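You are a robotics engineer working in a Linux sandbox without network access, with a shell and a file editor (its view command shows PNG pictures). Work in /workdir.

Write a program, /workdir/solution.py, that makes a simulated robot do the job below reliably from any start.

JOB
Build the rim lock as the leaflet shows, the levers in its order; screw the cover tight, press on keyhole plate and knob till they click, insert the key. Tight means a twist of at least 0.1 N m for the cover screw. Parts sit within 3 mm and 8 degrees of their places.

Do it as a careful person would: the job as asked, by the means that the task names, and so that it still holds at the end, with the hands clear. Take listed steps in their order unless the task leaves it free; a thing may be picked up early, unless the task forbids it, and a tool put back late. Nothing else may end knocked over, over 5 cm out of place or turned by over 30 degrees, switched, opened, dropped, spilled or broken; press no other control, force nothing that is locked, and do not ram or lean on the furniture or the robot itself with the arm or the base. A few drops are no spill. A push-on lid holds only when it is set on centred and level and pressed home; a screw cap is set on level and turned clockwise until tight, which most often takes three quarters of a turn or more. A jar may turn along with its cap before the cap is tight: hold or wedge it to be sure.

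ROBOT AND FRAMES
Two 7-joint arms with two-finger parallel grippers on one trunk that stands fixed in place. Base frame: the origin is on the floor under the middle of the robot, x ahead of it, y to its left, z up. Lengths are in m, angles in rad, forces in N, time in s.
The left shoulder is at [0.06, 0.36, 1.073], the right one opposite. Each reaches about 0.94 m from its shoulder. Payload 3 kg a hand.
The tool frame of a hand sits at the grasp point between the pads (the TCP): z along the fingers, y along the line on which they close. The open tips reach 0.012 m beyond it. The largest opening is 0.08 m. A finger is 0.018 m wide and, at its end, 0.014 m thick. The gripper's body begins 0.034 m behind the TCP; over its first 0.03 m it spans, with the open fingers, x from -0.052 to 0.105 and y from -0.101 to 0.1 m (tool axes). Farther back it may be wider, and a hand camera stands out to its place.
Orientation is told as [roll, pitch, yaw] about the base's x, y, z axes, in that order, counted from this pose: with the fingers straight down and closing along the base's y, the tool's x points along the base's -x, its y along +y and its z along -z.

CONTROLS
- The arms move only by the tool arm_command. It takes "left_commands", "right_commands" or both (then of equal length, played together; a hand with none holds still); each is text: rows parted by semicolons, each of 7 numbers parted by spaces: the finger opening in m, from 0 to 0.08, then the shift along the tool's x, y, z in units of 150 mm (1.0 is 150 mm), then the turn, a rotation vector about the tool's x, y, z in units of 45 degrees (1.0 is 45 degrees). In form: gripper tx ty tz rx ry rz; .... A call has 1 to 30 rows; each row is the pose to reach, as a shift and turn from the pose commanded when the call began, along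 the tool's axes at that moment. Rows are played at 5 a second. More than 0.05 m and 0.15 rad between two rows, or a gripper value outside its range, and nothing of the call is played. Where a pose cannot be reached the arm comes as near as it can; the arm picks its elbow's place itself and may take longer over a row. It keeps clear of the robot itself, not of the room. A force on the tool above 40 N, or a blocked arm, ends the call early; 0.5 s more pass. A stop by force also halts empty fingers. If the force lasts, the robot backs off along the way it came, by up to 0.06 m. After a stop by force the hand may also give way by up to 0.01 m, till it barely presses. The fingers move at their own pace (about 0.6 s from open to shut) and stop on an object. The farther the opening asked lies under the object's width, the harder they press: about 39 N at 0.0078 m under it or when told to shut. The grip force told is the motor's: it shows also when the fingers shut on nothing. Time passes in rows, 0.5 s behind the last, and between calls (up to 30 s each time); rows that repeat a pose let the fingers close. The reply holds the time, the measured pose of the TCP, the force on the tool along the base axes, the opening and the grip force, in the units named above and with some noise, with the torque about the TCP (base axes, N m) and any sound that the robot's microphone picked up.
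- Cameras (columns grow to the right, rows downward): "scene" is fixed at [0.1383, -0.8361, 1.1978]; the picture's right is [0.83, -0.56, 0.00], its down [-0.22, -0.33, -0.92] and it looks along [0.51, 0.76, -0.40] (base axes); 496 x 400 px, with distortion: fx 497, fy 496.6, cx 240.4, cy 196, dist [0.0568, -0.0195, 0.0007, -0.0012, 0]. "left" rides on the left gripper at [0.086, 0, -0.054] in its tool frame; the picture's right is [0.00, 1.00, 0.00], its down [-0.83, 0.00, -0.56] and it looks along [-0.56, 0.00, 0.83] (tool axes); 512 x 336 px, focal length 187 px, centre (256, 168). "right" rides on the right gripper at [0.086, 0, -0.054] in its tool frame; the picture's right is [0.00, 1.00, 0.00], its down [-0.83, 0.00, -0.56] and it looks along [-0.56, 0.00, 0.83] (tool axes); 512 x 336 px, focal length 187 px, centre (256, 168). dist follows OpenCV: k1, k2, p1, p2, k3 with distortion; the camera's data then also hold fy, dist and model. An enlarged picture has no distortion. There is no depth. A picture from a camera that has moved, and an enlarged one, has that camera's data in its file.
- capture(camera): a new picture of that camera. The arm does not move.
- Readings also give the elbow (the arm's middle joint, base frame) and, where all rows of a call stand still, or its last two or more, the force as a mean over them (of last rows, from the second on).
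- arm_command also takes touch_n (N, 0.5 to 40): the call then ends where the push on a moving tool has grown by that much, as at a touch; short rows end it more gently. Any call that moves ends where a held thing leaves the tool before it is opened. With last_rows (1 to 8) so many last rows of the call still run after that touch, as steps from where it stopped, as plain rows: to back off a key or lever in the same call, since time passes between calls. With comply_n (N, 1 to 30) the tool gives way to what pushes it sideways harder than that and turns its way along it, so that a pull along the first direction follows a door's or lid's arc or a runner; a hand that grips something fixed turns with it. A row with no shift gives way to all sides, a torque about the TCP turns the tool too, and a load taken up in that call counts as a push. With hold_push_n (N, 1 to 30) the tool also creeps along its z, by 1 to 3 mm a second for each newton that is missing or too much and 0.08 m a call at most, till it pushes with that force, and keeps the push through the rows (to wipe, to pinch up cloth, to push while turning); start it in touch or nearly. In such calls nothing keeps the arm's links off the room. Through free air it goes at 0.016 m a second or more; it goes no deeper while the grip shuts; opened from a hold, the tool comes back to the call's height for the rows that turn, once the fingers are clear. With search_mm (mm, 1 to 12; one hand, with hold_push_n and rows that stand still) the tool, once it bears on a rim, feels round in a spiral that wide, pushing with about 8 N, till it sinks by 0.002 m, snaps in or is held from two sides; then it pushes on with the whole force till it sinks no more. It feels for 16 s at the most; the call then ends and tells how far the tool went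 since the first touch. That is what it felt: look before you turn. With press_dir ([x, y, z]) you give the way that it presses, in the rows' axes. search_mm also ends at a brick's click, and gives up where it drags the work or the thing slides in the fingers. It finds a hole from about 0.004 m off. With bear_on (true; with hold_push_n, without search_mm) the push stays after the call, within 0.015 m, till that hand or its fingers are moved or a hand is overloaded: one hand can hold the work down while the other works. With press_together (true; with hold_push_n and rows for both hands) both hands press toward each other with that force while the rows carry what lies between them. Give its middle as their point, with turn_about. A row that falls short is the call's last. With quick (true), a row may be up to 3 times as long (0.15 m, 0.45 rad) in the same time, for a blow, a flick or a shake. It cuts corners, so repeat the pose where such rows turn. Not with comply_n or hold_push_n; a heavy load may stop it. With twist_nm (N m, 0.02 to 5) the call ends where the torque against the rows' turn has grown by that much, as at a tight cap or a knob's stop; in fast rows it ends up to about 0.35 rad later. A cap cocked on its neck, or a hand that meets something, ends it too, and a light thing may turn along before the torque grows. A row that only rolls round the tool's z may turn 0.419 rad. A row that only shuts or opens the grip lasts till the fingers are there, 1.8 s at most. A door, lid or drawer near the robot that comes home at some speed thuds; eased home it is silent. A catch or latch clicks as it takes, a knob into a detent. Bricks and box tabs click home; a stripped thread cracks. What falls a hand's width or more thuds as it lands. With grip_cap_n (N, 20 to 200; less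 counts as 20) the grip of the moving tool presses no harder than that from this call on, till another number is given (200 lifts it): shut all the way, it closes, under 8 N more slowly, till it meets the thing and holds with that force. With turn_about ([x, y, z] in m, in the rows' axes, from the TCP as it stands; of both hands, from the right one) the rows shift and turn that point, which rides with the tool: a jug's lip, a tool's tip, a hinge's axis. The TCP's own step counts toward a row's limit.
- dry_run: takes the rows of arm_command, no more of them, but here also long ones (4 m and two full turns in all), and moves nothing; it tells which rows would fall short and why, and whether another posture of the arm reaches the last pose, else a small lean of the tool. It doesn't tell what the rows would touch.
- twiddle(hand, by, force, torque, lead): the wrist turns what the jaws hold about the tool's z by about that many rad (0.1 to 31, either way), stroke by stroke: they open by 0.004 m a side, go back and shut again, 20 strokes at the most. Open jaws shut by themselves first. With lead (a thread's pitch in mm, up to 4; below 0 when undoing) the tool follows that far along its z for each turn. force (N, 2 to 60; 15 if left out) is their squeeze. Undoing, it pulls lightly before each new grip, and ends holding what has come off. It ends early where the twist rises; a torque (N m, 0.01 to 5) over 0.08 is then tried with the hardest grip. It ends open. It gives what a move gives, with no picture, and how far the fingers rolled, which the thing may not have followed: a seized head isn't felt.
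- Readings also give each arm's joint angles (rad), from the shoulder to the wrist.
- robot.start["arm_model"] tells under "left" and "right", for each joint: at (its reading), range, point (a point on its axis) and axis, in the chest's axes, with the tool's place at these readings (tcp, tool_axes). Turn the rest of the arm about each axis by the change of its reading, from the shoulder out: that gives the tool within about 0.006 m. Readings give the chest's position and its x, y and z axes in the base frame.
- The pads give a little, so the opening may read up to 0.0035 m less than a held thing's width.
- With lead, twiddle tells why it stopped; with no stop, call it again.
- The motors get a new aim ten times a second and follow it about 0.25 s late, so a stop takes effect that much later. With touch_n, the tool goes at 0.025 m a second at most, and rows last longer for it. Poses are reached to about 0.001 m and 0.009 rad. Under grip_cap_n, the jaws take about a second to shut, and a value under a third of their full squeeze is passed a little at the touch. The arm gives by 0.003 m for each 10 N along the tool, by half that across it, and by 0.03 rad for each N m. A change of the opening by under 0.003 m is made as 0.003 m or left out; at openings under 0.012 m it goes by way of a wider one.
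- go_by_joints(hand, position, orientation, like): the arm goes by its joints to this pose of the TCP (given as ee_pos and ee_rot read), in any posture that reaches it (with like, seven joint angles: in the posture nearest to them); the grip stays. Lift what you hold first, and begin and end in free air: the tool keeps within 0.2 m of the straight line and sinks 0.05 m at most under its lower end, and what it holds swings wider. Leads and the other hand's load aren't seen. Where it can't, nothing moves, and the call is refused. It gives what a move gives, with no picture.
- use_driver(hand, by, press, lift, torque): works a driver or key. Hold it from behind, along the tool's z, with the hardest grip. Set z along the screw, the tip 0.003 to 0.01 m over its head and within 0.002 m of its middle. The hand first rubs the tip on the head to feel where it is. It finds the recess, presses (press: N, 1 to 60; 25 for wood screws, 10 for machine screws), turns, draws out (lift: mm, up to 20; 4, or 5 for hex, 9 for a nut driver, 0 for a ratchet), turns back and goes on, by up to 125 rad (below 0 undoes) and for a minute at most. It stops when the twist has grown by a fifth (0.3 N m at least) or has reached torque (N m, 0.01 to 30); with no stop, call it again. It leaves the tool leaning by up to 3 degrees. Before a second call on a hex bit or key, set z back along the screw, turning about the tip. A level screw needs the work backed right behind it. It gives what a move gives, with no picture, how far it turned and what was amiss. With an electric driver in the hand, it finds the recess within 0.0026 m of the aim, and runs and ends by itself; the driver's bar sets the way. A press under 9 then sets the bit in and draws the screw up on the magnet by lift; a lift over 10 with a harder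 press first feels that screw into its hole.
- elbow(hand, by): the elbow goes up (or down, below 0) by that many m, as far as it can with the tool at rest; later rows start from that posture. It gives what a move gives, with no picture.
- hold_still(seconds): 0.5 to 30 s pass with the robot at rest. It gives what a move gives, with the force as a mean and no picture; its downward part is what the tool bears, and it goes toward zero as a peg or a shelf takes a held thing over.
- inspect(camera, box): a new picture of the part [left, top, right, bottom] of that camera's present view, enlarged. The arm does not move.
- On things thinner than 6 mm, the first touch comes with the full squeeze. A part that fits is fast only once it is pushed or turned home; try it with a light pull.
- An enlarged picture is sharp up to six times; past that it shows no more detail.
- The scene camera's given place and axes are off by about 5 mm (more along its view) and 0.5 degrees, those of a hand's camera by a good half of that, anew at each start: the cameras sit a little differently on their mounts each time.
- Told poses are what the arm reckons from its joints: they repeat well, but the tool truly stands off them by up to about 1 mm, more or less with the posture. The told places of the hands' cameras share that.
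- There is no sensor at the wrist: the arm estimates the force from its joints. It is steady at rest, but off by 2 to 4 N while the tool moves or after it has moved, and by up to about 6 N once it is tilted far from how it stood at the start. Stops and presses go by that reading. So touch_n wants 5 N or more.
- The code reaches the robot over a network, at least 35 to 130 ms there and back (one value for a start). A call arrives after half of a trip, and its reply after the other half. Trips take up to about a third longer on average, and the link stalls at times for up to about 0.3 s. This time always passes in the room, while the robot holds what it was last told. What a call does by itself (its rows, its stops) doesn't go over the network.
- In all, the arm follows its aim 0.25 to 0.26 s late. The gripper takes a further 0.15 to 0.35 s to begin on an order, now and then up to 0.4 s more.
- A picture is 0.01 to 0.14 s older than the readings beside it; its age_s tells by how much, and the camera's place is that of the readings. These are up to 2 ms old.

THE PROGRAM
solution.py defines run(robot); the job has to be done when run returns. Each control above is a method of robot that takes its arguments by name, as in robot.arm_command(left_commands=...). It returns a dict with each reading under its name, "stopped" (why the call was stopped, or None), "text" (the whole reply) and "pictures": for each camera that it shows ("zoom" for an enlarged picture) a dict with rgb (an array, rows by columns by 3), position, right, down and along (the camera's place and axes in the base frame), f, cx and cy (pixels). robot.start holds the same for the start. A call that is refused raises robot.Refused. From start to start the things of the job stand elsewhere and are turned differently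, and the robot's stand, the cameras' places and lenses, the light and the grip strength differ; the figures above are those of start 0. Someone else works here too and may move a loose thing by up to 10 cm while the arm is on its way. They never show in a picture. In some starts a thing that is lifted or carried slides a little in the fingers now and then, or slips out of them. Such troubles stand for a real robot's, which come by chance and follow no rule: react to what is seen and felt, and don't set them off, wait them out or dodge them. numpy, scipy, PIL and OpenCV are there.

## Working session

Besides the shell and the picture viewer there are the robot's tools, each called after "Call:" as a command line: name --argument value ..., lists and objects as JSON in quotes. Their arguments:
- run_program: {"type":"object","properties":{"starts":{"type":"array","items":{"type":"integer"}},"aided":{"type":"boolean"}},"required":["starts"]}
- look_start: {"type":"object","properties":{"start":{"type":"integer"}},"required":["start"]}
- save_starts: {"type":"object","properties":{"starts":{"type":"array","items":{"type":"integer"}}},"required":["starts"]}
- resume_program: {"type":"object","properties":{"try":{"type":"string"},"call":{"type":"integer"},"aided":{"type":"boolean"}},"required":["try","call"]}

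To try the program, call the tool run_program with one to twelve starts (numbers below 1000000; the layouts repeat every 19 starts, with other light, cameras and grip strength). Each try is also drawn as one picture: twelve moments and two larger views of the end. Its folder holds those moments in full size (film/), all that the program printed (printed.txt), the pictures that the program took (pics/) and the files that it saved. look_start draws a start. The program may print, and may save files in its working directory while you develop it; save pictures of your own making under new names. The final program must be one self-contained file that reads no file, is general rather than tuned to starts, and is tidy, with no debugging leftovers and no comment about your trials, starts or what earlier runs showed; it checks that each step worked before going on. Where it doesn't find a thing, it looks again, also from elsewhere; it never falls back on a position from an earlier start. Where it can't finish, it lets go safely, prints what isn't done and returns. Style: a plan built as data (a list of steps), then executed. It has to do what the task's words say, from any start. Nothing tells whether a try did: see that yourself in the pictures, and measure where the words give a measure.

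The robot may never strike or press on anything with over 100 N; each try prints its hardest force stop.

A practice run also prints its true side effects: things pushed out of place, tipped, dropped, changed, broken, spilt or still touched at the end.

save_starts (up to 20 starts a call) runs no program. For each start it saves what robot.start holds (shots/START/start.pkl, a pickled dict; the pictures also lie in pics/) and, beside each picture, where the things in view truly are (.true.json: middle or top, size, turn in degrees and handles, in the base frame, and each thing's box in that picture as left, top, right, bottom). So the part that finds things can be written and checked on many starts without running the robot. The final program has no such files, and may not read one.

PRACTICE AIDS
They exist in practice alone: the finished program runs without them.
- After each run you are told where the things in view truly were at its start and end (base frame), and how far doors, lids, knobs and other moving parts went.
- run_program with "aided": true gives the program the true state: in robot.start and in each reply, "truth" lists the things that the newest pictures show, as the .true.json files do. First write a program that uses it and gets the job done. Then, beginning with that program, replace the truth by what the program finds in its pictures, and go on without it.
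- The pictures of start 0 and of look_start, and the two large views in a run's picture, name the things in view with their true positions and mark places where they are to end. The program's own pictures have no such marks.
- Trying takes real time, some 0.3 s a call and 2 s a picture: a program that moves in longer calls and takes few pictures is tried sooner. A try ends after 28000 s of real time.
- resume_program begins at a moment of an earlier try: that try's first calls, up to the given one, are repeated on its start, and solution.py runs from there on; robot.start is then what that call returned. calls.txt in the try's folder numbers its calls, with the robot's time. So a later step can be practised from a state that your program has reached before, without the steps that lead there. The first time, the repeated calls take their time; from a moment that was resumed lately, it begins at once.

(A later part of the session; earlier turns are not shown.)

```bash
cd /workdir; sed -n 310,440p src/g_locksmith.py
```

```text
        """Rights a lever: one hand holds it out on edge, the other takes it from behind and lays it down."""
        def choose(arm):
            grasps = Planner(self.bench, name).grasps(arm, self.bench.pose(name), None, LEVER.spares[:2])
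            return next(grasps, None)

        self.put_back()
        giver = min(filter(choose, (self.left, self.right)), key=lambda arm: choose(arm).lean(), default=None)
        if giver is None:
            raise Setback(f"no way to turn the {name} over", name)
        taker = self.other(giver)
        self.park(taker)
        self.take(giver, name, lambda: choose(giver))
        self.travel(giver, self.MEETING @ turn("x", -90 * giver.sign) @ DOWN)
        place, grasp = self.bench.pose(name) @ OTHER_FACE, self.grasp
        grip = replace(next(spare for spare in LEVER.spares if spare.x != grasp.grip.x), tips=-3)
        hold = min((grip.tool(flip, 0) for flip in (0, 180)), key=lambda tool: (place @ tool)[0, 0])
        self.travel(taker, place @ hold @ shift(z=-55), grip.width + 16)
        self.take_over(place, hold, grip.width)
        self.park(giver)
        place = Planner(self.bench, name).free_place(shift(z=3.5), (taker, grasp))
        self.lay_down(grasp.source if place is None else place, 8)
        raise Setback(f"the {name} lay upside down and has been turned over", name)

    def slide(self, arm, name, distance):
        """Draws a thing toward the arm along the table."""
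        self.take(arm, name, lambda: Planner(self.bench, name).slide(arm, distance))
        grasp = self.grasp
        arm.move(grasp.target @ inverse(grasp.source) @ arm.aim, step=4)
        self.bench.put(name, arm.pose @ inverse(grasp.tool))
        self.let_go(6)

    def draw_near(self, name):
        """Slides the rack or the case till its farthest place is in easy reach of the right hand."""
        distance = apart(self.bench.pose(name) @ pose(self.FAR_POINTS[name]), pose(self.right.shoulder))
        distance = min(distance - self.COMFORT, self.MOST_SLIDE)
        if distance > 8 and Planner(self.bench, name).slide(self.right, distance):
            self.park(self.left)
            self.slide(self.right, name, distance)

    def relay(self, name, arms):
        """Lays a part where the right hand can take it further, upright if possible; tells whether an arm could."""
        kind, lying = KINDS[name], self.bench.pose(name)
        rests = [kind.righted(lying), *kind.rests()[1:]] if is_toppled(lying) else [pose()]
        for rest, arm in product(rests, arms):
            def choose():
                return Planner(self.bench, name).hand_over(arm, self.right, self.bench.pose(name),
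                                                           self.target_of(name), rest)

            if tilt_of(rest) < 135 and choose():
                self.park(self.other(arm))
                self.take(arm, name, choose)
                self.lay_down(self.grasp.target, 8)
                if not is_toppled(rest):
                    self.bench.loose[name] = self.grasp.target @ inverse(rest)
                return True
        return False

    def fetch(self, name):
        """Gets a part into the right hand, by way of a free place on the table where that is plainer."""
        def direct(source):
            return next(Planner(self.bench, name).grasps(self.right, source, self.target_of(name)), None)

        kind, plainest = KINDS[name], direct(None)
        if plainest is None:
            self.draw_near("case")
            raise Setback(f"no way to put the {name} in its place", "case")
        if self.bench.carrier_of(name) == "rack" and direct(self.bench.pose(name)) is None:
            self.draw_near("rack")
        for _ in range(4):
            toppled = is_toppled(self.bench.pose(name))
            grasp = None if toppled and kind.stands else direct(self.bench.pose(name))
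            if grasp:
                if not toppled and grasp.lean() > plainest.lean() + 4:
                    self.relay(name, [self.left])
                self.give_way(self.left, self.bench.pose(name), 300)
                return self.take(self.right, name, lambda: direct(self.bench.pose(name)))
            if not self.relay(name, [self.right, self.left] if toppled else [self.left, self.right]):
                if toppled or not kind.handles or not Planner(self.bench, name).slide(self.left, 70):
                    break
                self.park(self.right)
                self.slide(self.left, name, 70)
        raise Setback(f"no way to take the {name} to its place", name)

    # -- building

    def target_of(self, name):
        """A part's seat in the base frame, moved as far as its mates sit off their own seats."""
        seat, change = self.seats[name], np.eye(4)
        if seat.mates:
            planned = np.array([apply(self.seats[mate].pose, point) for mate, point in seat.mates])
            actual = np.array([apply(self.bench.built[mate], point) for mate, point in seat.mates])
            a, b = ((points - points.mean(0)) @ (1, 1j, 0) for points in (planned, actual))
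            angle = wrap(np.degrees(np.angle(np.vdot(a, b))), 90)
            change = shift(*actual.mean(0)[:2]) @ turn("z", angle) @ shift(*-planned.mean(0)[:2])
        return self.bench.pose("case") @ change @ seat.pose

    def aim_for(self, name):
        """The tool's pose with the held part in its seat."""
        return KINDS[name].nearest(self.target_of(name), self.grasp.target) @ self.grasp.tool

    def hover_for(self, name):
        seat, home = self.seats[name], self.aim_for(name)
        return pose(-seat.aside * upright(home)[:3, 0]) @ lifted(home, seat.entry + 4)

    def note_built(self, name, place):
        """Notes a part's measured place in the case, level and at its seat's height."""
        place = inverse(self.bench.pose("case")) @ place @ shift(z=KINDS[name].height())
        self.bench.loose.pop(name, None)
        self.bench.built[name] = flat(*place[:2, 3], self.seats[name].pose[2, 3], yaw_of(place))

    def bring_over(self, hover):
        """Carries the held part to this pose; it is turned beside the lock, and comes in lengthwise if it can."""
        back, lengthwise = (self.right.aim - hover)[:3, 3], self.bench.pose("case")[:3, 0]
        beside = [pose(np.clip(back @ way, -120, 120) * way) @ hover for way in (lengthwise, unit(back))]
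        self.travel(self.right, hover, via=[place for place in beside if self.right.reaches(place)][:1])

    def line_up(self, name):
        """Brings the held part over its seat, by what both cameras see of it and of the lock."""
        arm, corners = self.right, KINDS[name].shape.corners
        for _ in range(3):
            views = self.lookout.view_lock((arm, self.left), apply(self.bench.pose(name), corners))
            fit = self.lookout.in_hand(views, name, arm.pose, self.grasp)
            if fit.share < self.lookout.SEEN:
                self.put_back()
                raise Setback(f"the {name} was not in the hand as it was taken")
            self.grasp.tool = inverse(fit.pose) @ arm.pose
            self.note_hold()
            for mate in {mate for mate, _ in self.seats[name].mates}:
                seen = self.lookout.in_lock(views, mate, self.bench.pose(mate), 0.3)
                if seen.share > self.lookout.SEEN:
                    self.note_built(mate, seen.pose)
```

```bash
cd /workdir; cat src/c_vision.py; cat src/h_plan.py
```

```text
from a_geometry import *

# ----------------------------------------------------------------------------
# Finding a shape's pose from the edges in pictures
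# ----------------------------------------------------------------------------


class Picture:
    """One picture with its camera's pose; `blockers` lists the (shape, pose) pairs in the way."""

    DIRECTIONS = 12
    FAINT = 0.04

    def __init__(self, data, correction=np.eye(4)):
        self.rgb, self.focal = data["rgb"], float(data["f"])
        self.centre = np.array([data["cx"], data["cy"]], np.float32) - 0.5
        axes = Rotation.from_matrix(np.c_[data["right"], data["down"], data["along"]])
        self.told = pose(1000 * np.asarray(data["position"]), axes.as_matrix())
        self.camera = self.told @ correction
        self.blockers = []
        image = cv2.GaussianBlur(np.sqrt(self.rgb.astype(np.float32) + 6), (0, 0), 0.9)
        self.gx = cv2.Sobel(image, cv2.CV_32F, 1, 0, scale=1 / 8)
        self.gy = cv2.Sobel(image, cv2.CV_32F, 0, 1, scale=1 / 8)
        self._distances = None

    def pixels(self, local):
        return self.centre + local[..., :2] * (self.focal / np.maximum(local[..., 2:], 1))

    def project(self, points):
        return self.pixels(apply(inverse(self.camera), points))

    def inside(self, pixels, border=2):
        size = np.array(self.rgb.shape[1::-1])
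        return ((pixels >= border) & (pixels <= size - 1 - border)).all(-1)

    def unblocked(self, points, margin=0.5):
        free = self.inside(self.project(points))
        for shape, place in self.blockers:
            back = inverse(place)
            free[free] = ~shape.hides(apply(back, points[free]),
                                      apply(back, self.camera[:3, 3]), margin)
        return free

    def edges_of(self, shape, place):
        """The shape's edge points that show here, and their normals in the picture."""
        shown = shape.seen_from(apply(inverse(place), self.camera[:3, 3]))
        shown = shown[self.unblocked(apply(place, shape.points[shown]))]
        points = shape.points[shown]
        along = (self.project(apply(place, points + 0.05 * shape.tangents[shown]))
                 - self.project(apply(place, points)))
        length = np.linalg.norm(along, axis=1)
        keep = length > 0.3 * np.max(length, initial=0)
        return points[keep], unit(along[keep]) @ np.array([[0.0, 1.0], [-1.0, 0.0]])

    def nearest_edges(self, pixels, normals, reach):
        """Offset along each normal to the best edge within reach (px), and its strength."""
        steps = np.arange(-int(reach) - 2, int(reach) + 3)
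        where = (pixels[:, None] + steps[None, :, None] * normals[:, None]).astype(np.float32)
        gx, gy = (cv2.remap(g, where[..., 0], where[..., 1], cv2.INTER_LINEAR)
                  for g in (self.gx, self.gy))
        nx, ny = normals[:, 0, None, None], normals[:, 1, None, None]
        across = np.linalg.norm(gx * nx + gy * ny, axis=2)
        along = np.linalg.norm(gx * ny - gy * nx, axis=2)[:, 1:-1]
        before, here, after = across[:, :-2], across[:, 1:-1], across[:, 2:]
        peak = (here > before) & (here >= after) & (here > self.FAINT) & (along < 0.6 * here)
        offset = steps[1:-1] + 0.5 * (before - after) / np.minimum(before - 2 * here + after, -1e-6)
        strength = np.where(peak, here / (here + 0.15), 0)
        best = (strength * np.exp(-2 * (offset / (reach + 1)) ** 2)).argmax(1)
        rows = np.arange(len(pixels))
        return offset[rows, best], strength[rows, best]

    def edge_distances(self):
        """For each direction, a map of the distance (px) to the nearest edge of that direction."""
        if self._distances is None:
            xx, yy, xy = ((a * b).sum(2) for a, b in
                          ((self.gx, self.gx), (self.gy, self.gy), (self.gx, self.gy)))
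            angle = 0.5 * np.arctan2(2 * xy, xx - yy)
            size = np.sqrt(0.5 * (xx + yy + np.hypot(xx - yy, 2 * xy)))
            floor = max(0.09, 3.5 * float(np.median(size)))
            dx, dy = ((400 * size * f(angle)).astype(np.int16) for f in (np.cos, np.sin))
            edges = cv2.Canny(dx, dy, 400 * floor, 640 * floor, L2gradient=True) > 0
            maps = []
            for k in range(self.DIRECTIONS):
                fits = edges & (np.abs(wrap(np.degrees(angle) - 180 * k / self.DIRECTIONS, 180)) < 16)
                maps.append(cv2.distanceTransform((~fits).astype(np.uint8), cv2.DIST_L2, 3))
            self._distances = np.minimum(maps, 1000)
        return self._distances


def resampled(source, target, size):
    """A picture as another lens at the same place would show it, and which pixels it covers."""
    scale = target["f"] / source["f"]
    offset = [target[key] - scale * source[key] + (scale - 1) / 2 for key in ("cx", "cy")]
    mapping = np.c_[scale * np.eye(2), offset]
    rgb = source["rgb"].astype(np.float32)
    covered = cv2.warpAffine(np.ones(rgb.shape[:2], np.uint8), mapping, size, flags=cv2.INTER_NEAREST)
    return cv2.warpAffine(rgb, mapping, size, borderMode=cv2.BORDER_REPLICATE), covered > 0


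def grid(*spans):
    """All shifts on a grid; each span is (reach, step) for one axis."""
    axes = [np.arange(-(reach // step), reach // step + 1) * step for reach, step in spans]
    shifts = np.stack(np.meshgrid(*axes, indexing="ij"), -1).reshape(-1, len(spans))
    return np.pad(shifts, ((0, 0), (0, 3 - len(spans))))


def edge_support(picture, shape, place, shifts, slack):
    """For each shift of the place: how many of the shape's edge points meet an edge, and of how many."""
    points, normals = picture.edges_of(shape, place)
    total = len(points)
    if not total:
        return np.zeros(len(shifts)), 0
    maps = picture.edge_distances()
    local = apply(inverse(picture.camera) @ place, points).astype(np.float32)
    moves = (shifts @ picture.camera[:3, :3]).astype(np.float32)
    which = np.round(np.arctan2(normals[:, 1], normals[:, 0]) / np.pi * len(maps)).astype(int) % len(maps)
    spread = max(1.0, slack * picture.focal / np.median(local[:, 2]))
    support, kept = np.zeros(len(shifts)), np.arange(len(shifts))
    for count in (24, 160):
        some = np.unique(np.linspace(0, total - 1, count).astype(int))
        pixels = np.rint(picture.pixels(local[some] + moves[kept, None])).astype(np.int32)
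        u = np.clip(pixels[..., 0], 0, maps.shape[2] - 1)
        v = np.clip(pixels[..., 1], 0, maps.shape[1] - 1)
        near = 1 / (1 + (maps[which[some], v, u] / spread) ** 2) ** 2
        mean = np.where((u == pixels[..., 0]) & (v == pixels[..., 1]), near, 0.15).mean(1)
        support[kept] = mean * (0.8 if count == 24 else 1)
        kept = kept[np.argsort(-mean)[:150 + len(shifts) // 30]]
    return support * total, total


def best_guesses(pictures, shape, places, shifts, slack, count=4):
    """Tries every shift (base axes) of every place; gives the best poses that differ."""
    scores = np.zeros((len(places), len(shifts)), np.float32)
    for row, place in enumerate(places):
        support, totals = zip(*(edge_support(picture, shape, place, shifts, slack) for picture in pictures))
        scores[row] = sum(support) / (sum(totals) + 10)
    guesses = []
    probe = shape.corners[:: 1 + len(shape.corners) // 20]
    for index in np.argsort(-scores, axis=None)[:100 * count]:
        row, column = np.unravel_index(index, scores.shape)
        guess = pose(shifts[column]) @ places[row]
        if all(np.abs(apply(guess, probe) - apply(other, probe)).max() > 2.5 * slack
               for other in guesses):
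            guesses.append(guess)
        if len(guesses) == count:
            break
    return guesses


class Fit:
    """A fitted pose; `share` is the part of the expected edges that was found."""

    def __init__(self, place, share, count):
        self.pose, self.share, self.count = place, share, count
        self.score = share * count / (count + 20)


def refine(pictures, shape, guess, doubt, reaches=(2.0, 1.2, 0.8, 0.5, 0.35, 0.3),
           prior=None, frame=np.eye(4)):
    """Pulls the shape onto the edges.

    `doubt` gives the spread (mm, degrees) round the prior pose, along and about the axes of
    `frame`, which is given in the shape's frame.
    """
    anchor = (guess if prior is None else prior) @ frame
    stiffness = 1 / np.r_[doubt[:3], np.radians(doubt[3:])] ** 2
    place, back = guess @ frame, inverse(frame)
    share, count = 0.0, 0
    for reach in reaches:
        slopes, misses, weights, limits = [], [], [], []
        for picture in pictures:
            points, normals = picture.edges_of(shape, place @ back)
            if not len(points):
                continue
            points = apply(back, points)
            view = inverse(picture.camera) @ place
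            local = apply(view, points)
            scale = picture.focal / local[:, 2]
            offset, strength = picture.nearest_edges(picture.pixels(local), normals,
                                                     max(1.0, reach * np.median(scale)))
            pull = np.c_[normals, -(normals * local[:, :2]).sum(1) / local[:, 2]] @ view[:3, :3]
            slopes.append(np.c_[pull, np.cross(points, pull)])
            misses.append(offset / scale)
            weights.append(strength / (0.2 ** 2 + (1.0 / scale) ** 2))
            limits.append(np.maximum(reach, 1.5 / scale))
        if not slopes:
            return Fit(guess, 0.0, 0)
        slope, miss, weight, limit = map(np.concatenate, (slopes, misses, weights, limits))
        weight *= min(1, 60 / max(np.count_nonzero(weight), 1))
        drift, step = to_vector(inverse(anchor) @ place), np.zeros(6)
        for _ in range(5):
            trust = weight / (1 + ((miss - slope @ step) / (0.4 * limit)) ** 2) ** 2
            step = np.linalg.solve(slope.T @ (slope * trust[:, None]) + np.diag(stiffness),
                                   slope.T @ (trust * miss) - stiffness * drift)
        place = place @ from_vector(step)
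        found = (weight > 0) & (np.abs(miss - slope @ step) < 0.7 * limit)
        share, count = found.mean(), int(found.sum())
    return Fit(place @ back, share, count)


def best_fit(pictures, shape, guesses, doubt, favour=0.0, **options):
    """The best of the fits from these guesses; another has to beat the first one's score by `favour`."""
    fits = [refine(pictures, shape, guess, doubt, **options) for guess in guesses]
    return max(fits, key=lambda fit: fit.score + favour * (fit is fits[0]))


def search(picture, kind, area, heights, rests=(np.eye(4),), count=6):
    """Fits of a kind of thing anywhere in an area (x0, x1, y0, y1), the best first."""
    shape = kind.shape
    slack = float(np.clip(shape.radius / 14, 1.5, 6))
    step = np.degrees(2 * slack / shape.radius)
    cells = np.maximum(np.round(np.diff(area)[::2] / max(170, 2.5 * shape.radius)), 1).astype(int)
    reach = np.diff(area)[::2] / cells / 2
    shifts = grid((reach[0] + slack, 1.5 * slack), (reach[1] + slack, 1.5 * slack))
    places = []
    for rest in rests:
        period = kind.period if tilt_of(rest) % 180 < 1 else 360
        yaws = np.linspace(0, period, int(period / step) + 1, endpoint=False)
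        centred = shift(*-apply(rest, shape.middle)[:2]) @ rest
        places += [flat(area[0] + (2 * i + 1) * reach[0], area[2] + (2 * j + 1) * reach[1], z, yaw) @ centred
                   for i in range(cells[0]) for j in range(cells[1]) for z in heights for yaw in yaws]
    reaches = (2 * slack, 1.5 * slack, slack, 1.2, 0.8, 0.6)
    fits = [refine([picture], shape, guess, [10, 10, 0.5, 0.2, 0.2, 10], reaches, frame=level_frame(guess))
            for guess in best_guesses([picture], shape, places, shifts, slack, count)]
    return sorted(fits, key=lambda fit: -fit.score)


def level_frame(place):
    """The base's axes, told in the frame of a thing at this pose."""
    return pose(rotation=place[:3, :3].T)
from g_locksmith import *

# ----------------------------------------------------------------------------
# The plan
# ----------------------------------------------------------------------------


class Step:
    def __init__(self, label, skill, *arguments, tries=8):
        self.label, self.skill, self.arguments, self.tries = label, skill, arguments, tries


def fitting(name, *seat, **options):
    return Step(f"fit the {name}", Locksmith.fit, name, Seat(*seat, **options))


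def on(name, *points):
    return tuple((name, point) for point in points)


PLAN = [
    Step("find the parts", Locksmith.take_stock),
    Step("read the leaflet", Locksmith.read_leaflet),
    Step("draw the rack into reach", Locksmith.draw_near, "rack"),
    Step("draw the case into reach", Locksmith.draw_near, "case"),
    fitting("follower", flat(*HUB, FLOOR), 13),
    fitting("latch", flat(0.2, 22, FLOOR), 22),
    fitting("snib", flat(26, 54.5, FLOOR), 22),
    fitting("spring", flat(-28, 22, FLOOR), 10, slack=2.0),
    fitting("bolt", flat(0.2, -14, FLOOR), 28),
    fitting("link", flat(-28.9, 22, 11.4), 10, mates=on("follower", (0, -16, 17)) + on("latch", (-8, 0, 17))),
    *(Step(f"fit lever {level + 1}", Locksmith.fit_lever, level, Seat(flat(*PIVOT, 6 + 3 * level), 25 - 3 * level))
      for level in range(len(LEVERS))),
    fitting("cover", flat(0, 0, RIM), 7, slack=2.4, aside=45),
    fitting("first screw", flat(*SCREW_POSTS[0], 22.2), 5, slack=1.4, wiggle=True),
    fitting("second screw", flat(*SCREW_POSTS[1], 22.2), 5, slack=1.4, wiggle=True),
    Step("run the first screw in", Locksmith.run_in, "first screw"),
    Step("run the second screw in", Locksmith.run_in, "second screw"),
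    Step("tighten the first screw", Locksmith.tighten, "first screw"),
    Step("tighten the second screw", Locksmith.tighten, "second screw"),
    Step("put the screwdriver back", Locksmith.return_driver),
    fitting("spindle", flat(*HUB, 3.8), 24, slack=4, mates=on("follower", (-4, 0, 0), (4, 0, 0))),
    fitting("keyhole plate", flat(*KEYWAY, LID), 4.5, slack=2.4, snaps=True,
            mates=on("cover", (1, -38, 0), (19, -38, 0))),
    Step("press the keyhole plate till it clicks", Locksmith.press_home, "keyhole plate"),
    fitting("rose", flat(*HUB, LID), 27, mates=on("spindle", (0, 0, 50))),
    fitting("key", flat(*KEYWAY, 1), 33, slack=4, play=5.5, mates=on("keyhole plate", (0, 0, 6))),
    fitting("knob", flat(*HUB, 36.8), 17.5, slack=5.5, snaps=True, mates=on("spindle", (-4, 0, 50), (4, 0, 50))),
    Step("press the knob till it clicks", Locksmith.press_home, "knob"),
]


def run(robot):
    locksmith, steps = Locksmith(robot), list(PLAN)
    while steps and locksmith.attempt(steps[0]):
        steps.pop(0)
    locksmith.stand_back()
    print("Not done: " + "; ".join(step.label for step in steps) if steps else "The rim lock is built.")
```

```bash
cd /workdir; cat src/e_bench.py
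```

```text
from d_arm import *

# ----------------------------------------------------------------------------
# What is known of the things on the bench, and which grasps that leaves
# ----------------------------------------------------------------------------


class Setback(Exception):
    """Something did not go as planned; the step starts again, after a search for what is `missing`."""

    def __init__(self, reason, missing=None):
        super().__init__(reason)
        self.missing = missing


class Relief:
    """A height map of the table and the bodies on it, each widened by the margin, or narrowed."""

    CORNER, EXTENT, STEP = np.array([450.0, -750.0]), np.array([750.0, 1500.0]), 0.05

    def __init__(self, bodies, margin):
        self.cell = max(0.2, margin / 4)
        self.heights = np.zeros((self.EXTENT / self.cell).astype(int), np.uint16)
        brush = 1 + int(2 * margin / self.cell)
        solids = [apply(place, solid) for shape, place in bodies for solid in shape.volumes]
        for solid in sorted(solids, key=lambda corners: corners[:, 2].max()):
            outline = cv2.convexHull(np.ascontiguousarray(self.cells(solid)[:, ::-1]))
            top = int(max(solid[:, 2].max() - TABLE, 0) / self.STEP)
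            cv2.fillConvexPoly(self.heights, outline, top)
            cv2.polylines(self.heights, [outline], True, top, max(brush, 1))
        if margin < 0:
            self.heights = cv2.erode(self.heights, np.ones((-brush, -brush), np.uint8))

    def cells(self, points):
        return np.rint((points[..., :2] - self.CORNER) / self.cell).astype(np.int32)

    def clearance(self, points):
        """How far the points could sink before one of them touches."""
        cells = np.clip(self.cells(points), 0, np.array(self.heights.shape) - 1)
        return (points[..., 2] - TABLE - self.STEP * self.heights[cells[..., 0], cells[..., 1]]).min(-1)

    def settled(self, shape, place, way=(0, 0, 1)):
        """The pose moved along the way till the shape rests on what is under it; None if it can't lie there."""
        if tilt_of(place) < 2.5:
            place = flat(*apply(place, shape.middle), yaw_of(place)) @ pose(-shape.middle)
        gaps = self.clearance(apply(place, shape.points)[:, None, None] + at_height(arc(0, 0, 1, count=4), 0)[:, None])
        gaps = gaps.max(1)
        near = gaps[gaps > -5]
        if len(near) < 0.7 * len(gaps) or near.min() > 6:
            return None
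        return pose(-near.min() * np.divide(way, way[2])) @ place


@dataclass
class Grasp:
    """`tool` is the tool's pose in the part's frame; the part goes from `source` to `target`."""
    grip: Grip
    tool: np.ndarray
    source: np.ndarray
    target: np.ndarray
    opening: float

    def lean(self):
        return tilt_of(self.tool @ DOWN)

    def is_under(self, tool):
        """Whether a hand in this pose is turned about as the grasp needs it."""
        return np.abs(to_vector(inverse(tool) @ self.source @ self.tool)[3:]).max() < 0.2


class Bench:
    """`loose` holds poses in the base frame, `built` the poses of fitted parts in the case."""

    def __init__(self):
        self.loose, self.built = {}, {}

    def pose(self, name):
        return self.loose["case"] @ self.built[name] if name in self.built else self.loose[name]

    def kind(self, name):
        return CLOSED_CASE if name == "case" and "cover" in self.built else KINDS[name]

    def carrier_of(self, name):
        """The rack, the tray or the case, if this thing rests on one of them."""
        if name in self.built:
            return "case"
        middle = apply(self.loose[name], KINDS[name].shape.middle)
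        for carrier in ("rack", "tray"):
            if carrier in self.loose and 5 < self.loose[name][2, 3] - TABLE < 18:
                below = apply(inverse(self.loose[carrier]), [middle]) * (1, 1, 0) + (0, 0, 1)
                if KINDS[carrier].shape.contains(below)[0]:
                    return carrier
        return None

    def load_of(self, name):
        """The things that ride on this one."""
        return [part for part in (*self.loose, *self.built) if self.carrier_of(part) == name]

    def put(self, name, place):
        """Notes a thing's new pose; what rides on it goes along."""
        for part in set(self.load_of(name)) & set(self.loose):
            self.loose[part] = place @ inverse(self.loose[name]) @ self.loose[part]
        self.loose[name] = place

    def bodies(self, *without):
        return [(KINDS[name].shape, self.pose(name))
                for name in (*self.loose, *self.built) if name not in without]

    def ground_of(self, name):
        """The relief of all that this thing might lie on."""
        return Relief(self.bodies(name, *self.load_of(name)), 0.0)


class Planner:
    """Finds grasps of one part that the arms reach and the other things leave room for."""

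    FRONT, MIDDLE = 575.0, flat(680, 20, TABLE)
    RELEASE = 2.4
    ROOMY, TIGHT, BRUSHING = 1.5, 0.0, -1.0
    COSTS = {ROOMY: 0, TIGHT: 10, BRUSHING: 100}

    def __init__(self, bench, name):
        self.bench, self.name = bench, name
        self.kind, others = KINDS[name], bench.bodies(name)
        self.relief = lru_cache(maxsize=None)(lambda margin: Relief(others, margin))

    def has_room(self, arm, tool, openings, margin):
        """Whether the hand can come straight down to this pose."""
        least = 0.2 if margin > 0 else -0.6
        return (arm.reaches(tool) and arm.reaches(lifted(tool, 60))
                and all(self.relief(margin).clearance(apply(tool, finger_points(opening))) > least
                        for opening in openings)
                and self.relief(3.0).clearance(apply(tool, PALM_SKIN)) > 2.5)

    def lies_free(self, place):
        """Whether the part could lie in this pose on the bare table."""
        points = apply(place, self.kind.shape.points)
        return self.relief(3.0).clearance(points) > -1.5 and points[:, 0].min() > self.FRONT - 15

    def easiest(self, arm, place, tool, openings, margin):
        """Among the part's alike poses, the handiest that leaves the hand room."""
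        places = sorted(self.kind.alike(place), key=lambda alike: arm.strain(alike @ tool))
        return next((alike for alike in places if self.has_room(arm, alike @ tool, openings, margin)), None)

    def holds(self, arm, place, grips):
        """The ways to hold the part as (grip, tool pose, margin), the plainest first."""
        ranked = []
        for rank, grip in enumerate(grips):
            for flip, lean in product((0, 180), grip.leans):
                tool = grip.tool(flip, lean)
                strain = min(arm.strain(alike @ tool) for alike in self.kind.alike(place)[::3])
                cost = 8 * rank / max(len(grips) - 1, 1) + max(lean, -2.5 * lean) + strain / 15
                ranked += [(cost + extra, grip, tool, margin) for margin, extra in self.COSTS.items()]
        return [row[1:] for row in sorted(ranked, key=lambda row: row[0])]

    def grasps(self, arm, source, target, grips=None):
        """The grasps with which this arm can take the part from source to target; None is anywhere."""
        if grips is None:
            grips = self.kind.grips if source is None else self.kind.grips_at(source)
        place = next(place for place in (target, source, self.MIDDLE) if place is not None)
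        for grip, tool, margin in self.holds(arm, place, grips):
            end = None
            if target is not None:
                end = self.easiest(arm, target, tool, [grip.width, grip.width + self.RELEASE], margin)
                if end is None:
                    continue
            if source is None:
                yield Grasp(grip, tool, None, end, min(grip.width + 12, arm.WIDEST))
                continue
            for gap in (12, 7, 4) if margin > 0 else (7, 4, self.RELEASE):
                start = self.easiest(arm, source, tool, [grip.width, grip.width + gap], margin)
                if start is not None:
                    yield Grasp(grip, tool, start, end, min(grip.width + gap, arm.WIDEST))
                    break

    def suits(self, grasp, rest):
        """Whether a hand that holds the part so could leave it on a bare table in this resting pose."""
        if tilt_of(rest @ grasp.tool @ DOWN) > 37:
            return False
        fingers, palm = (apply(grasp.tool, points) for points in (finger_points(grasp.grip.width + 3), PALM_SKIN))
        return (apply(rest, fingers)[:, 2].min() > 0.3 and apply(rest, palm)[:, 2].min() > 2.6
                and not self.kind.shape.hides(fingers, 1e4 * rest[2, :3]).any())

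    def free_place(self, rest, *holds):
        """A pose on the bare table with much room round it, which is good for each (arm, grasp) of the holds."""
        relief, shape = self.relief(3.0), self.kind.shape
        room = relief.cell * cv2.distanceTransform((relief.heights == 0).astype(np.uint8), cv2.DIST_L2, 3)
        outline, shifts = shape.points[::1 + len(shape.points) // 80], grid((100, 10), (200, 10))
        moves, ranked = np.array([pose(move) for move in shifts]), []
        for yaw in range(-180, 180, 15):
            place = self.MIDDLE @ turn("z", yaw) @ shift(*-apply(rest, shape.middle)[:2]) @ rest
            points = apply(place, outline) + shifts[:, None]
            cells = relief.cells(points)
            gaps = np.minimum(room[cells[..., 0], cells[..., 1]], points[..., 0] - self.FRONT).min(1)
            good = np.flatnonzero(gaps > 3)
            for arm, grasp in holds:
                good = good[arm.stretch(moves[good] @ place @ grasp.tool) < arm.LONGEST]
                good = good[relief.clearance(apply(place @ grasp.tool, PALM_SKIN[::16]) + shifts[good, None]) > 2.5]
            merits = np.minimum(gaps, 30) - 0.05 * np.linalg.norm(shifts, axis=1) - 0.03 * abs(wrap(yaw + 90))
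            ranked += [(merits[i], moves[i] @ place) for i in good[np.argsort(-merits[good])[:15]]]
        for _, place in sorted(ranked, key=lambda row: -row[0]):
            places = [self.easiest(arm, place, grasp.tool, [grasp.grip.width + 12], self.ROOMY) for arm, grasp in holds]
            if all(place is not None for place in places):
                return places[0]
        return None

    def suited(self, arm, source, target, lying, rests):
        """Grasps on the part as it is `lying` that suit the resting poses: a few for each way the pads face."""
        faced = Counter()
        for grasp in chain(*(self.grasps(arm, source, target, self.kind.grips_at(lying, spare))
                             for spare in (False, True))):
            facing = tuple(np.rint(grasp.tool[:3, 1]))
            if faced[facing] < 2 and all(self.suits(grasp, rest) for rest in rests):
                faced[facing] += 1
                yield grasp

    def hand_over(self, giver, taker, source, target, rest):
        """A grasp with which one arm lays the part in a resting pose where the other can take it further.

        That is to the target; a part that can stand is only stood upright if it rests on its side.
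        """
        if not is_toppled(rest):
            taking = (replace(grasp, tool=inverse(rest) @ grasp.tool) for grasp in self.grasps(taker, None, target)
                      if self.kind.stands and self.suits(grasp, pose()))
        elif self.kind.stands:
            taking = self.suited(taker, None, None, rest, [rest, self.kind.righted(rest)])
        else:
            taking = self.suited(taker, None, target, rest, [rest])
        taking = list(islice(taking, 2))
        rests = [self.kind.grounded(source), rest] if is_toppled(source) else [rest]
        for grasp in self.suited(giver, source, None, source, rests) if taking else ():
            for other in taking:
                grasp.target = self.free_place(rest, (giver, grasp), (taker, other))
                if grasp.target is not None:
                    return grasp
        return None

    def slide(self, arm, distance):
        """A grasp that slides the thing toward the arm, by as much of the distance as there is room for."""
        source = self.bench.pose(self.name)
        relief = Relief(self.bench.bodies(self.name, *self.bench.load_of(self.name)), 4.0)
        toward = pose(unit((arm.shoulder - apply(source, self.kind.shape.middle)) * (1, 1, 0)))
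        moves = sorted(product(np.arange(distance, 0, -4.0), (0, 12, -12, 25, -25, 45, -45)),
                       key=lambda move: -move[0] * np.cos(np.radians(move[1])))
        grasps = list(islice(self.grasps(arm, source, None, self.kind.handles), 12))
        for (length, angle), grasp in product(moves, grasps):
            points = apply(source, np.vstack([self.kind.shape.points + (0, 0, 1.5),
                                              apply(grasp.tool, finger_points(grasp.opening)[::4])]))
            move = length * (turn("z", angle) @ toward)[:3, 3]
            if all(relief.clearance(points + share * move) > 0 for share in (1, 0.75, 0.5, 0.25)):
                grasp.target = pose(move) @ source
                return grasp
        return None
```

```bash
cd /workdir; cat src/b_models.py
```

```text
from a_geometry import *

# ----------------------------------------------------------------------------
# The hand
# ----------------------------------------------------------------------------

DOWN = pose(rotation=np.diag([-1.0, 1.0, -1.0]))
MOUNT = shift(86.1, 0, -53.6) @ turn("y", -34.21) @ turn("z", 90)
TIP_REACH, TIP_HALF, TIP_RADIUS = 12.2, 8.8, 4.45


def make_finger():
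    """A finger in the tool's axes; y counts outward from its pad, which has crossed grooves."""
    def slab(outline, y, side):
        return np.c_[side * outline[:, 0], np.full(len(outline), y), outline[:, 1]]

    def tip(x, z):
        corner = arc(TIP_HALF - TIP_RADIUS, TIP_REACH - TIP_RADIUS, TIP_RADIUS, 0, 90, 5)
        return np.vstack([[(x, z), (TIP_HALF, z)], corner, [(x, TIP_REACH)]])

    solids = []
    for side in (-1, 1):
        solids.append(np.vstack([slab(tip(2.16, 5.68), 0.06, side), slab(tip(0, 3.52), 1.6, side)]))
        solids.append(np.vstack([slab(rectangle(2.16, TIP_HALF, -5.33, 1.36), 0.06, side),
                                 slab(rectangle(0, TIP_HALF, -5.33, 3.52), 1.6, side)]))
    for z, depths in ((-5.33, (1.6, 9.65)), (-5.82, (9.65, 14.45))):
        solids.append(np.vstack([slab(tip(0, z), y, side) for y in depths for side in (-1, 1)]))
    solids.append(np.vstack([at_height(rectangle(-9.06, 9.06, 8.16, 15.62), -5.82),
                             at_height(rectangle(-10.46, 10.46, 18.52, 26.4), -24)]))
    return Shape(solids)


def make_palm():
    """The gripper's body with the box on its back, the camera on its stalk, and the wrist."""
    def across(outline, half):
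        return np.array([(x, y, z) for x, z in outline for y in (-half, half)], float)

    body = [box(-18, 18, -95, 95, -40, -34), box(-21, 21, -101, 101, -60, -40), box(-32, 32, -104, 104, -105, -90)]
    return Shape([np.vstack(body), box(-52, -20, -17, 17, -86, -44), lathe(0, 0, [(50, -150), (50, -100)]),
                  across([(92, -45), (73, -59), (92, -84), (111, -70)], 14),
                  across([(80, -62), (85, -75), (30, -105), (25, -92)], 8)], spacing=2.0)


FINGER = make_finger()
PALM = make_palm()
FINGER_SKIN = Shape([box(-TIP_HALF, TIP_HALF, 0, 14.45, -5.8, TIP_REACH), FINGER.volumes[-1]]).skin(1.6)
PALM_SKIN = PALM.skin(4.0)


def fingers_at(tool, width):
    return [(FINGER, tool @ turn("z", side) @ shift(y=width / 2)) for side in (0, 180)]


@lru_cache(maxsize=64)
def finger_points(width):
    return np.vstack([apply(place, FINGER_SKIN) for _, place in fingers_at(np.eye(4), width)])


# ----------------------------------------------------------------------------
# The lock's parts and what they lie on; each has its origin in its underside
# ----------------------------------------------------------------------------

TABLE = 740.0
FLOOR, RIM, LID = 3.0, 24.0, 27.0
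PIVOT, HUB, KEYWAY = (-22, -14), (-50, 38), (10, -38)
SCREW_POSTS = ((52, -41), (-62, -40))


def pin(x, y, radius, z0, z1, taper=1.8):
    return lathe(x, y, [(radius, z0), (radius, z1 - taper), (radius - taper / 2.1, z1)], 16)


def keyhole(x, y):
    return np.vstack([arc(x, y, 3.55, -55, 235, 16), [(x - 2.05, y - 13), (x + 2.05, y - 13)]])


def make_case():
    walls = [(-78, -75, -56, 56), (-75, 75, -56, -53), (-75, 21.4, 53, 56), (30.6, 75, 53, 56),
             (75, 78, -56, -26.6), (75, 78, -1.4, 11.4), (75, 78, 32.6, 56)]
    solids = [box(-78, 78, -56, 56, 0, FLOOR), box(21.4, 30.6, 53, 56, FLOOR, 8),
              box(-45, -42, 16, 28, FLOOR, 10)]
    solids += [box(*wall, FLOOR, RIM) for wall in walls]
    solids += [pin(*at, 2.8, FLOOR, 30, 2.0) for at in (PIVOT, (62, 44))]
    solids += [pin(14, y, 2, FLOOR, 12) for y in (15.5, 28.5)]
    solids += [pin(*arc(*HUB, 11.4, angle, angle, 1)[0], 2, FLOOR, 9) for angle in (45, 135, 215, 325)]
    solids += [lathe(*at, [(6.5, FLOOR), (6.5, RIM)]) for at in SCREW_POSTS]
    solids += [box(x - 1.4, x + 1.4, y - 1.2, y + 1.2, FLOOR, 8)
               for x in (-39.5, -17.5) for y in (16.25, 27.75)]
    holes = [(arc(*at, 2.5), RIM) for at in SCREW_POSTS] + [(arc(*KEYWAY, 3.5), FLOOR)]
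    return Shape(solids, [loop(at_height(*hole)) for hole in holes], spacing=1.5)


def make_follower():
    return Shape([lathe(0, 0, [(9, 0), (9, 20)]), box(-4, 4, -20, -7, 0, 8), pin(0, -16, 2, 8, 17)],
                 opening(rectangle(-4.3, 4.3, -4.3, 4.3), 0, 20))


def make_latch():
    head = [(50, -10), (80, -10), (89, 7), (89, 10), (50, 10)]
    return Shape([box(-14, 50, -4, 4, 0, 8), prism(head, 0, 19), box(69.6, 74.4, 10, 14.8, 0, 19),
                  pin(-8, 0, 2, 8, 17)])


def make_snib():
    return Shape([box(-8, 8, -10, -2, 0, 19.8), box(-4.2, 4.2, -2, 2, 6, 19.8),
                  soft_box(-8.2, 8.2, 2, 10, 0, 20, 1.8)])


def make_spring():
    """The coil as a tube along x."""
    lying = shift(z=4) @ turn("y", 90)
    rims = [(apply(lying, rim), apply(turn("y", 90), facing)) for rim, facing in opening(arc(0, 0, 2.95), -13, 13)]
    return Shape([apply(lying, lathe(0, 0, [(3.9, -13), (3.9, 13)]))], rims, spacing=0.7)


def make_bolt():
    return Shape([box(-42, 48, -9, 9, 0, 3), box(48, 78, -12, 12, 0, 20), pin(14, 0, 2.15, 3, 20)],
                 opening(rectangle(-38, -18.9, -3.1, 3.1), 0, 3))


def make_link():
    return Shape([prism(np.vstack([arc(21, 0, 6, -90, 90, 9), arc(-21, 0, 6, 90, 270, 9)]), 0, 4)],
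                 opening(arc(21, 0, 2.5, count=16), 0, 4) + opening(arc(-21, 0, 2.5, count=16), 0, 4))


def make_lever():
    heel = np.vstack([arc(0, 0, 8, 108, 252, 9), [(14, -13), (25, -13), (25, 13), (14, 13)]])
    toe = [(39, -13), (52, -13), (62, -8.5), (62, 9), (57, 13), (39, 13)]
    holes = (arc(0, 0, 3.1, count=16), rectangle(33.3, 38.7, -3.1, 3.1), rectangle(47.1, 53, -3.1, 3.1))
    return Shape([prism(heel, 0, 3), box(25, 39, -10, 13, 0, 3), prism(toe, 0, 3)],
                 [rim for hole in holes for rim in opening(hole, 0, 3)]
                 + [loop(at_height([(6, -9.7), (6, 9.7)], 3)), loop(at_height([(25, -13), (25, 13)], 3))])


def make_cover():
    holes = [arc(*at, 3.3) for at in (PIVOT, (62, 44), *SCREW_POSTS)] + [arc(*HUB, 6.55), keyhole(*KEYWAY)]
    return Shape([prism(rounded(-78, 78, -56, 56, 1.5, 3), 0, 3), soft_box(-14, 34, -3.4, 10.1, 1, 13.4, 2)]
                 + [pin(KEYWAY[0] + x, KEYWAY[1], 1.5, 3, 6.5, 1.2) for x in (-9, 9)],
                 [rim for hole in holes for rim in opening(hole, 0, 3)], spacing=1.5)


def make_screw():
    return Shape([lathe(0, 0, [(1.5, 0), (2.95, 1.5), (2.95, 11)]), lathe(0, 0, [(5.5, 11), (5.5, 13.7), (4.38, 15)])],
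                 [loop(at_height(arc(0, 0, 3.1), 15))], spacing=0.7)


def make_plate():
    holes = (keyhole(0, 0), arc(-9, 0, 1.95, count=12), arc(9, 0, 1.95, count=12))
    return Shape([prism(rounded(-14, 14, -17, 11, 8), 0, 6)],
                 [rim for hole in holes for rim in opening(hole, 0, 6)])


def make_rose():
    return Shape([lathe(0, 0, [(17, 0), (17, 6.2), (14.5, 8.2), (10, 9)], 32)], opening(arc(0, 0, 6.15), 0, 9))


def make_key():
    def standing(outline, x):
        return np.c_[np.full(len(outline), x), outline]

    bow = np.vstack([standing(arc(0, 63, 13), x) for x in (-2.25, 2.25)])
    return Shape([lathe(0, 0, [(2.85, 0), (2.85, 52)], 16), bow, box(-1.5, 1.5, -11.7, -2, 5, 19.8)],
                 [loop(standing(arc(0, 64, 7), 2.25 * side), (side, 0.0, 0.0)) for side in (-1, 1)])


def make_knob():
    angles = np.radians([-70, -55, -40, -27, -13, 0, 13, 27, 40, 55, 70, 85])
    radii = 23 * np.cos(angles) ** np.where(angles > 0, 0.8, 0.93)
    heights = 29.65 + np.where(angles > 0, 14.3, 13.5) * np.sin(angles)
    return Shape([lathe(0, 0, [(9.45, 0), (9.45, 18)]), lathe(0, 0, [(9.4, 14), (12.5, 18)]),
                  lathe(0, 0, zip(radii, heights), 32)], spacing=1.5)


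def make_rack():
    solids = [box(-55, 55, -218.5, 71, 0, 8), box(-50, 50, -140, -104, 8, 30), box(-50, 50, -194, -170, 8, 20)]
    cradle = [box(x - 28, x - 24, y + 42.4, y + 45.6, 8, 20) for x in (-10, 10) for y in (-6.1, 6.1)]
    props = [box(-23, -17, -9, 9, 8, 15.5), box(17, 23, -9, 9, 8, 15.5), box(16, 52, -68, -40, 8, 15.5),
             box(-34, -26, -58, -50, 8, 20)]
    return Shape(solids, blanks=cradle + props, spacing=2.0)


def make_tray():
    rails = [box(x - 2, x + 2, -76, 76, 8, 15.5) for x in (-76, -28, 28, 76)]
    return Shape([box(-102, 102, -85, 85, 0, 8)], blanks=rails, spacing=2.0)


def make_screwdriver():
    """It stands on its tip; its colour changes at three bands."""
    profiles = ([(0.6, 0), (3, 3.2), (3, 106)], [(4, 102), (9.5, 103.3), (12.3, 106.3), (13.2, 111), (11.8, 125)],
                [(11.6, 119), (15, 143), (15.9, 156), (16.2, 195), (14.7, 199.5), (10.5, 202.8), (3, 204.5)])
    ring = np.vstack([arc(0, 0, 1), (1, 0)])
    bands = [(at_height(radius * ring, z), at_height(ring, 0))
             for radius, z in ((3.02, 15.5), (12.7, 126.5), (16.2, 188.3))]
    return Shape([lathe(0, 0, profile) for profile in profiles], bands, spacing=1.5)


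LEANING = turn("y", 30) @ turn("z", -90) @ turn("x", 90)
LEVER_ICONS = ((120, 257, 0), (187, 257, 0), (-147.7, 169.3, 0), (-80.7, 169.3, 0), (-13.7, 169.3, 0))


def make_leaflet():
    """The sheet as it leans; LEANING maps its face (x to the right, y upward) to its foot."""
    strips = [apply(LEANING, box(-210, 210, y, y + 9, -4, -0.2)) for y in range(-4, 297, 9)]
    frames = [rectangle(-210, 210, -4.5, 297), rectangle(-201, 201, 3.7, 265.7), rectangle(-201, 201, 90.5, 178.5),
              rectangle(-134, 134, 90.5, 265.7), rectangle(-67, 67, 3.7, 265.7)]
    lines = [loop(apply(LEANING, at_height(frame, 0)), LEANING[:3, 2]) for frame in frames]
    return Shape(lines=lines, blanks=strips, spacing=3.0)


def up_to(degrees, step=3):
    return range(-degrees, degrees + 1, step)


@dataclass
class Grip:
    """Where the pads go on a part that lies in the pose `rest`.

    They close along the direction `across` (degrees), reach down to the height `tips` and are
    centred on (x, y) at the height `level`; the hand takes one of the `leans`.
    On a thin part they `sink` so much deeper, unless they meet what it lies on.
    """
    x: float
    y: float
    across: float
    width: float
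    tips: float
    level: float
    leans: tuple = up_to(21)
    round: bool = False
    sink: float = 0.0
    rest: np.ndarray = field(default_factory=pose)

    def tool(self, flip, lean):
        """The tool's pose in the part's frame; it leans about the closing direction, camera up."""
        angle, depth = np.radians(max(abs(lean), 1e-6)), self.level - self.tips
        chord = min(2 * TIP_HALF / np.cos(angle), 2 * depth / np.sin(2 * angle))
        side = 1 if lean >= 0 else -1
        corner = side * (chord / 2 - depth * np.tan(angle))
        return (inverse(self.rest) @ flat(self.x, self.y, self.tips, self.across - 90 + flip) @ DOWN
                @ shift(x=-corner) @ turn("y", lean) @ shift(side * TIP_HALF, 0, -TIP_REACH))

    def toppled(self, rest):
        """The like grips on the part as it lies in another pose."""
        change = rest @ inverse(self.rest)
        closing = (change @ turn("z", self.across))[:3, 0]
        if self.round and tilt_of(rest) < 160:
            closing = unit(np.cross(rest[:3, 2], (0, 0, 1)))
        if abs(closing[2]) > 0.3:
            return []
        across, grips = np.degrees(np.arctan2(closing[1], closing[0])), []
        for rise in (0, 2, 4):
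            x, y, level = apply(change, (self.x, self.y, self.level + rise))
            grips += [Grip(x, y, across, self.width, tips, level, range(-42, 13, 3), self.round, rest=rest)
                      for tips in sorted({max(level - depth, 0.6) for depth in (9, 7, 5)})]
        return grips


@dataclass
class Kind:
    """A kind of thing, carried by its `grips` or else by its `spares`, and slid by its `handles`.

    It looks alike every `period` degrees of yaw (0: at any yaw). It may topple onto its `sides`,
    given as (tilt, spin); from a tilt of `tips_back` it falls onto its base, if it `stands` at all.
    A `vague` shape lets false poses score that much more than the true one.
    """
    shape: Shape
    period: float = 360.0
    grips: tuple = ()
    handles: tuple = ()
    sides: tuple = ()
    spares: tuple = ()
    shows_yaw: bool = True
    stands: bool = True
    tips_back: float = 25.0
    vague: float = 0.0

    def height(self):
        return self.shape.corners[:, 2].max()

    def grounded(self, place):
        return lifted(place, -self.shape.bottom(place))

    def rests(self):
        """The poses in which it may lie on the plane z = 0, the upright one first."""
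        return [pose(), *(self.grounded(turn("x", tilt) @ turn("z", spin)) for tilt, spin in self.sides)]

    def righted(self, place):
        """The nearest pose on the plane z = 0 from which the toppled thing falls onto its base."""
        axis = unit(np.cross(place[2, :3], (0, 0, 1)))
        return self.grounded(from_vector(np.r_[0, 0, 0, np.radians(self.tips_back) * axis]))

    def grips_at(self, place, spare=False):
        """The grips, or the spares, on the thing as it lies in this pose."""
        grips = self.spares if spare else self.grips
        if not is_toppled(place):
            return [grip for grip in grips if not is_toppled(grip.rest)]
        return [side for grip in grips for side in grip.toppled(self.grounded(place))]

    def alike(self, place):
        """The poses that are the same as this one."""
        return [place @ turn("z", yaw) for yaw in np.arange(0, 360, 360 if is_toppled(place) else self.period or 15)]

    def nearest(self, place, other):
        """Of the poses that are the same as this one, the one that is turned most like the other."""
        angle = yaw_of(inverse(place) @ other)
        return place @ turn("z", self.period * round(angle / self.period) if self.period else angle)


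def round_pin(x, width, tips, level):
    return tuple(Grip(x, 0, across, width, tips, level, up_to(33), round=True) for across in range(0, 180, 15))


def end_to_end(x, height):
    """A grip on the top and the underside of a part that lies on its side."""
    return Grip(x, -height / 2, 90, height, -7, 0, rest=turn("x", 90))


LEVER_COLOURS = ("red", "yellow", "green", "blue", "white")
OTHER_FACE = shift(z=3) @ turn("x", 180)
LEVER = Kind(make_lever(), 360, (Grip(20, 0, 90, 26, 0.6, 3, up_to(6), sink=1.8),),
             spares=(*(Grip(x, 0, 90, 26, 0.6, 3, up_to(36, 6), sink=1.8) for x in (20, 46, 55)),
                     *(Grip(27, y, 0, 70, tips, 3, up_to(36, 6), sink=1.8) for tips in (0.6, 1.7) for y in (0, 7, -7))))
SCREW = Kind(make_screw(), 0, (Grip(0, 0, 0, 11, 11.4, 14, up_to(9), round=True, sink=1.5),),
             sides=((75, 0), (180, 0)), shows_yaw=False, stands=False)
DRIVER = Kind(make_screwdriver(), 0, (Grip(0, 0, 0, 25, 108, 117, round=True),
                                      Grip(0, 0, 0, 6, 78, 87, round=True)),
              sides=((86.4, 0),), shows_yaw=False, stands=False)
KINDS = {
    "case": Kind(make_case(), handles=tuple(Grip(x, -54.5, 90, 3, 12, 20) for x in (12, -8, -28))),
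    "follower": Kind(make_follower(), 360, (Grip(0, 0, 0, 18, 9, 16, round=True),),
                     sides=((90, 75), (90, -75), (180, 0)),
                     spares=(*(Grip(0, 0, across, 18, 9, 16, round=True) for across in (45, 90, 135)),
                             Grip(0, -5.5, 90, 29, 2, 7), end_to_end(0, 20))),
    "latch": Kind(make_latch(), 360, (Grip(69.5, 3.5, 0, 39, 9, 16),),
                  (Grip(69.5, 0, 0, 39, 8.7, 16, up_to(33)), *round_pin(-8, 4, 8.7, 16)), ((90, 0), (90, 172.6)),
                  (Grip(59, 0, 90, 20, 5, 12), Grip(40, 0, 90, 8, 0.6, 6), end_to_end(62, 19))),
    "snib": Kind(make_snib(), 360, (Grip(0, 0, 90, 20, 10, 16), Grip(0, -11, 0, 16, 10, 16)),
                 sides=((90, 0), (90, 90), (90, 180), (90, 270)), spares=(Grip(0, 0, 0, 16.4, 10, 16),)),
    "spring": Kind(make_spring(), 180, (Grip(0, 0, 90, 8, 1.5, 5.3, (-18, 18, 24)),), vague=0.1),
    "bolt": Kind(make_bolt(), 360, (Grip(63, 0, 0, 30, 6, 15),), round_pin(14, 4.3, 4.5, 15), ((90, 0), (90, 180)),
                 (Grip(58, 0, 90, 24, 6, 13), Grip(14, 0, 90, 4.3, 7, 14), end_to_end(58, 20))),
    "link": Kind(make_link(), 180, (Grip(0, 0, 90, 12, -1.5, 3, up_to(18)),
                                    Grip(0, 0, 90, 12, 0.6, 4, up_to(18), sink=1.5))),
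    **{f"{colour} lever": LEVER for colour in LEVER_COLOURS},
    "cover": Kind(make_cover(), 360, (Grip(0, 3.35, 90, 13.5, 4, 10), Grip(10, 3.35, 0, 48, 4, 10))),
    "first screw": SCREW,
    "second screw": SCREW,
    "spindle": Kind(Shape([soft_box(-4, 4, -4, 4, 0, 50, 0.6)]), 90, (Grip(0, 0, 0, 8, 36, 43),),
                    sides=((90, 0),), stands=False),
    "keyhole plate": Kind(make_plate(), 360, (Grip(0, 0, 0, 28, 1.2, 5, up_to(12)),
                                              Grip(0, -3, 90, 28, 1.2, 5, up_to(12)))),
    "rose": Kind(make_rose(), 0, (Grip(0, 0, 0, 34, 0.8, 5, up_to(12), round=True),), shows_yaw=False),
    "key": Kind(make_key(), 360, (Grip(0, 0, 0, 4.5, 54, 63),), sides=((90, 90), (90, 270)),
                spares=(Grip(0, 0, 90, 26, 54, 62),), stands=False),
    "knob": Kind(make_knob(), 90, (Grip(0, 0, 0, 46, 21.3, 30, round=True),), sides=((64, 0), (180, 0)),
                 shows_yaw=False, tips_back=0),
    "rack": Kind(make_rack(), handles=(Grip(0, -182, 90, 24, 11, 17),)),
    "tray": Kind(make_tray(), 180),
    "mat": Kind(Shape([box(-104, 104, -81, 81, 0, 3)], spacing=2.0), 180),
    "screwdriver": DRIVER,
    "leaflet": Kind(make_leaflet()),
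}
CLOSED_CASE = Kind(Shape.joined([(KINDS["case"].shape, shift()), (KINDS["cover"].shape, shift(z=RIM))], 2.0))

RACK_PLACES = {
    "knob": flat(-30, -54, 8), "link": flat(0, 0, 16), "keyhole plate": flat(34, -50.8, 16),
    "snib": flat(30, 44.2, 8), "spring": flat(-26, 44, 15), "spindle": flat(-36.4, -122, 8),
    "key": flat(36, -117.8, 8) @ turn("x", 3),
    "first screw": flat(36, -182, 9), "second screw": flat(-36, -182, 9),
}
```

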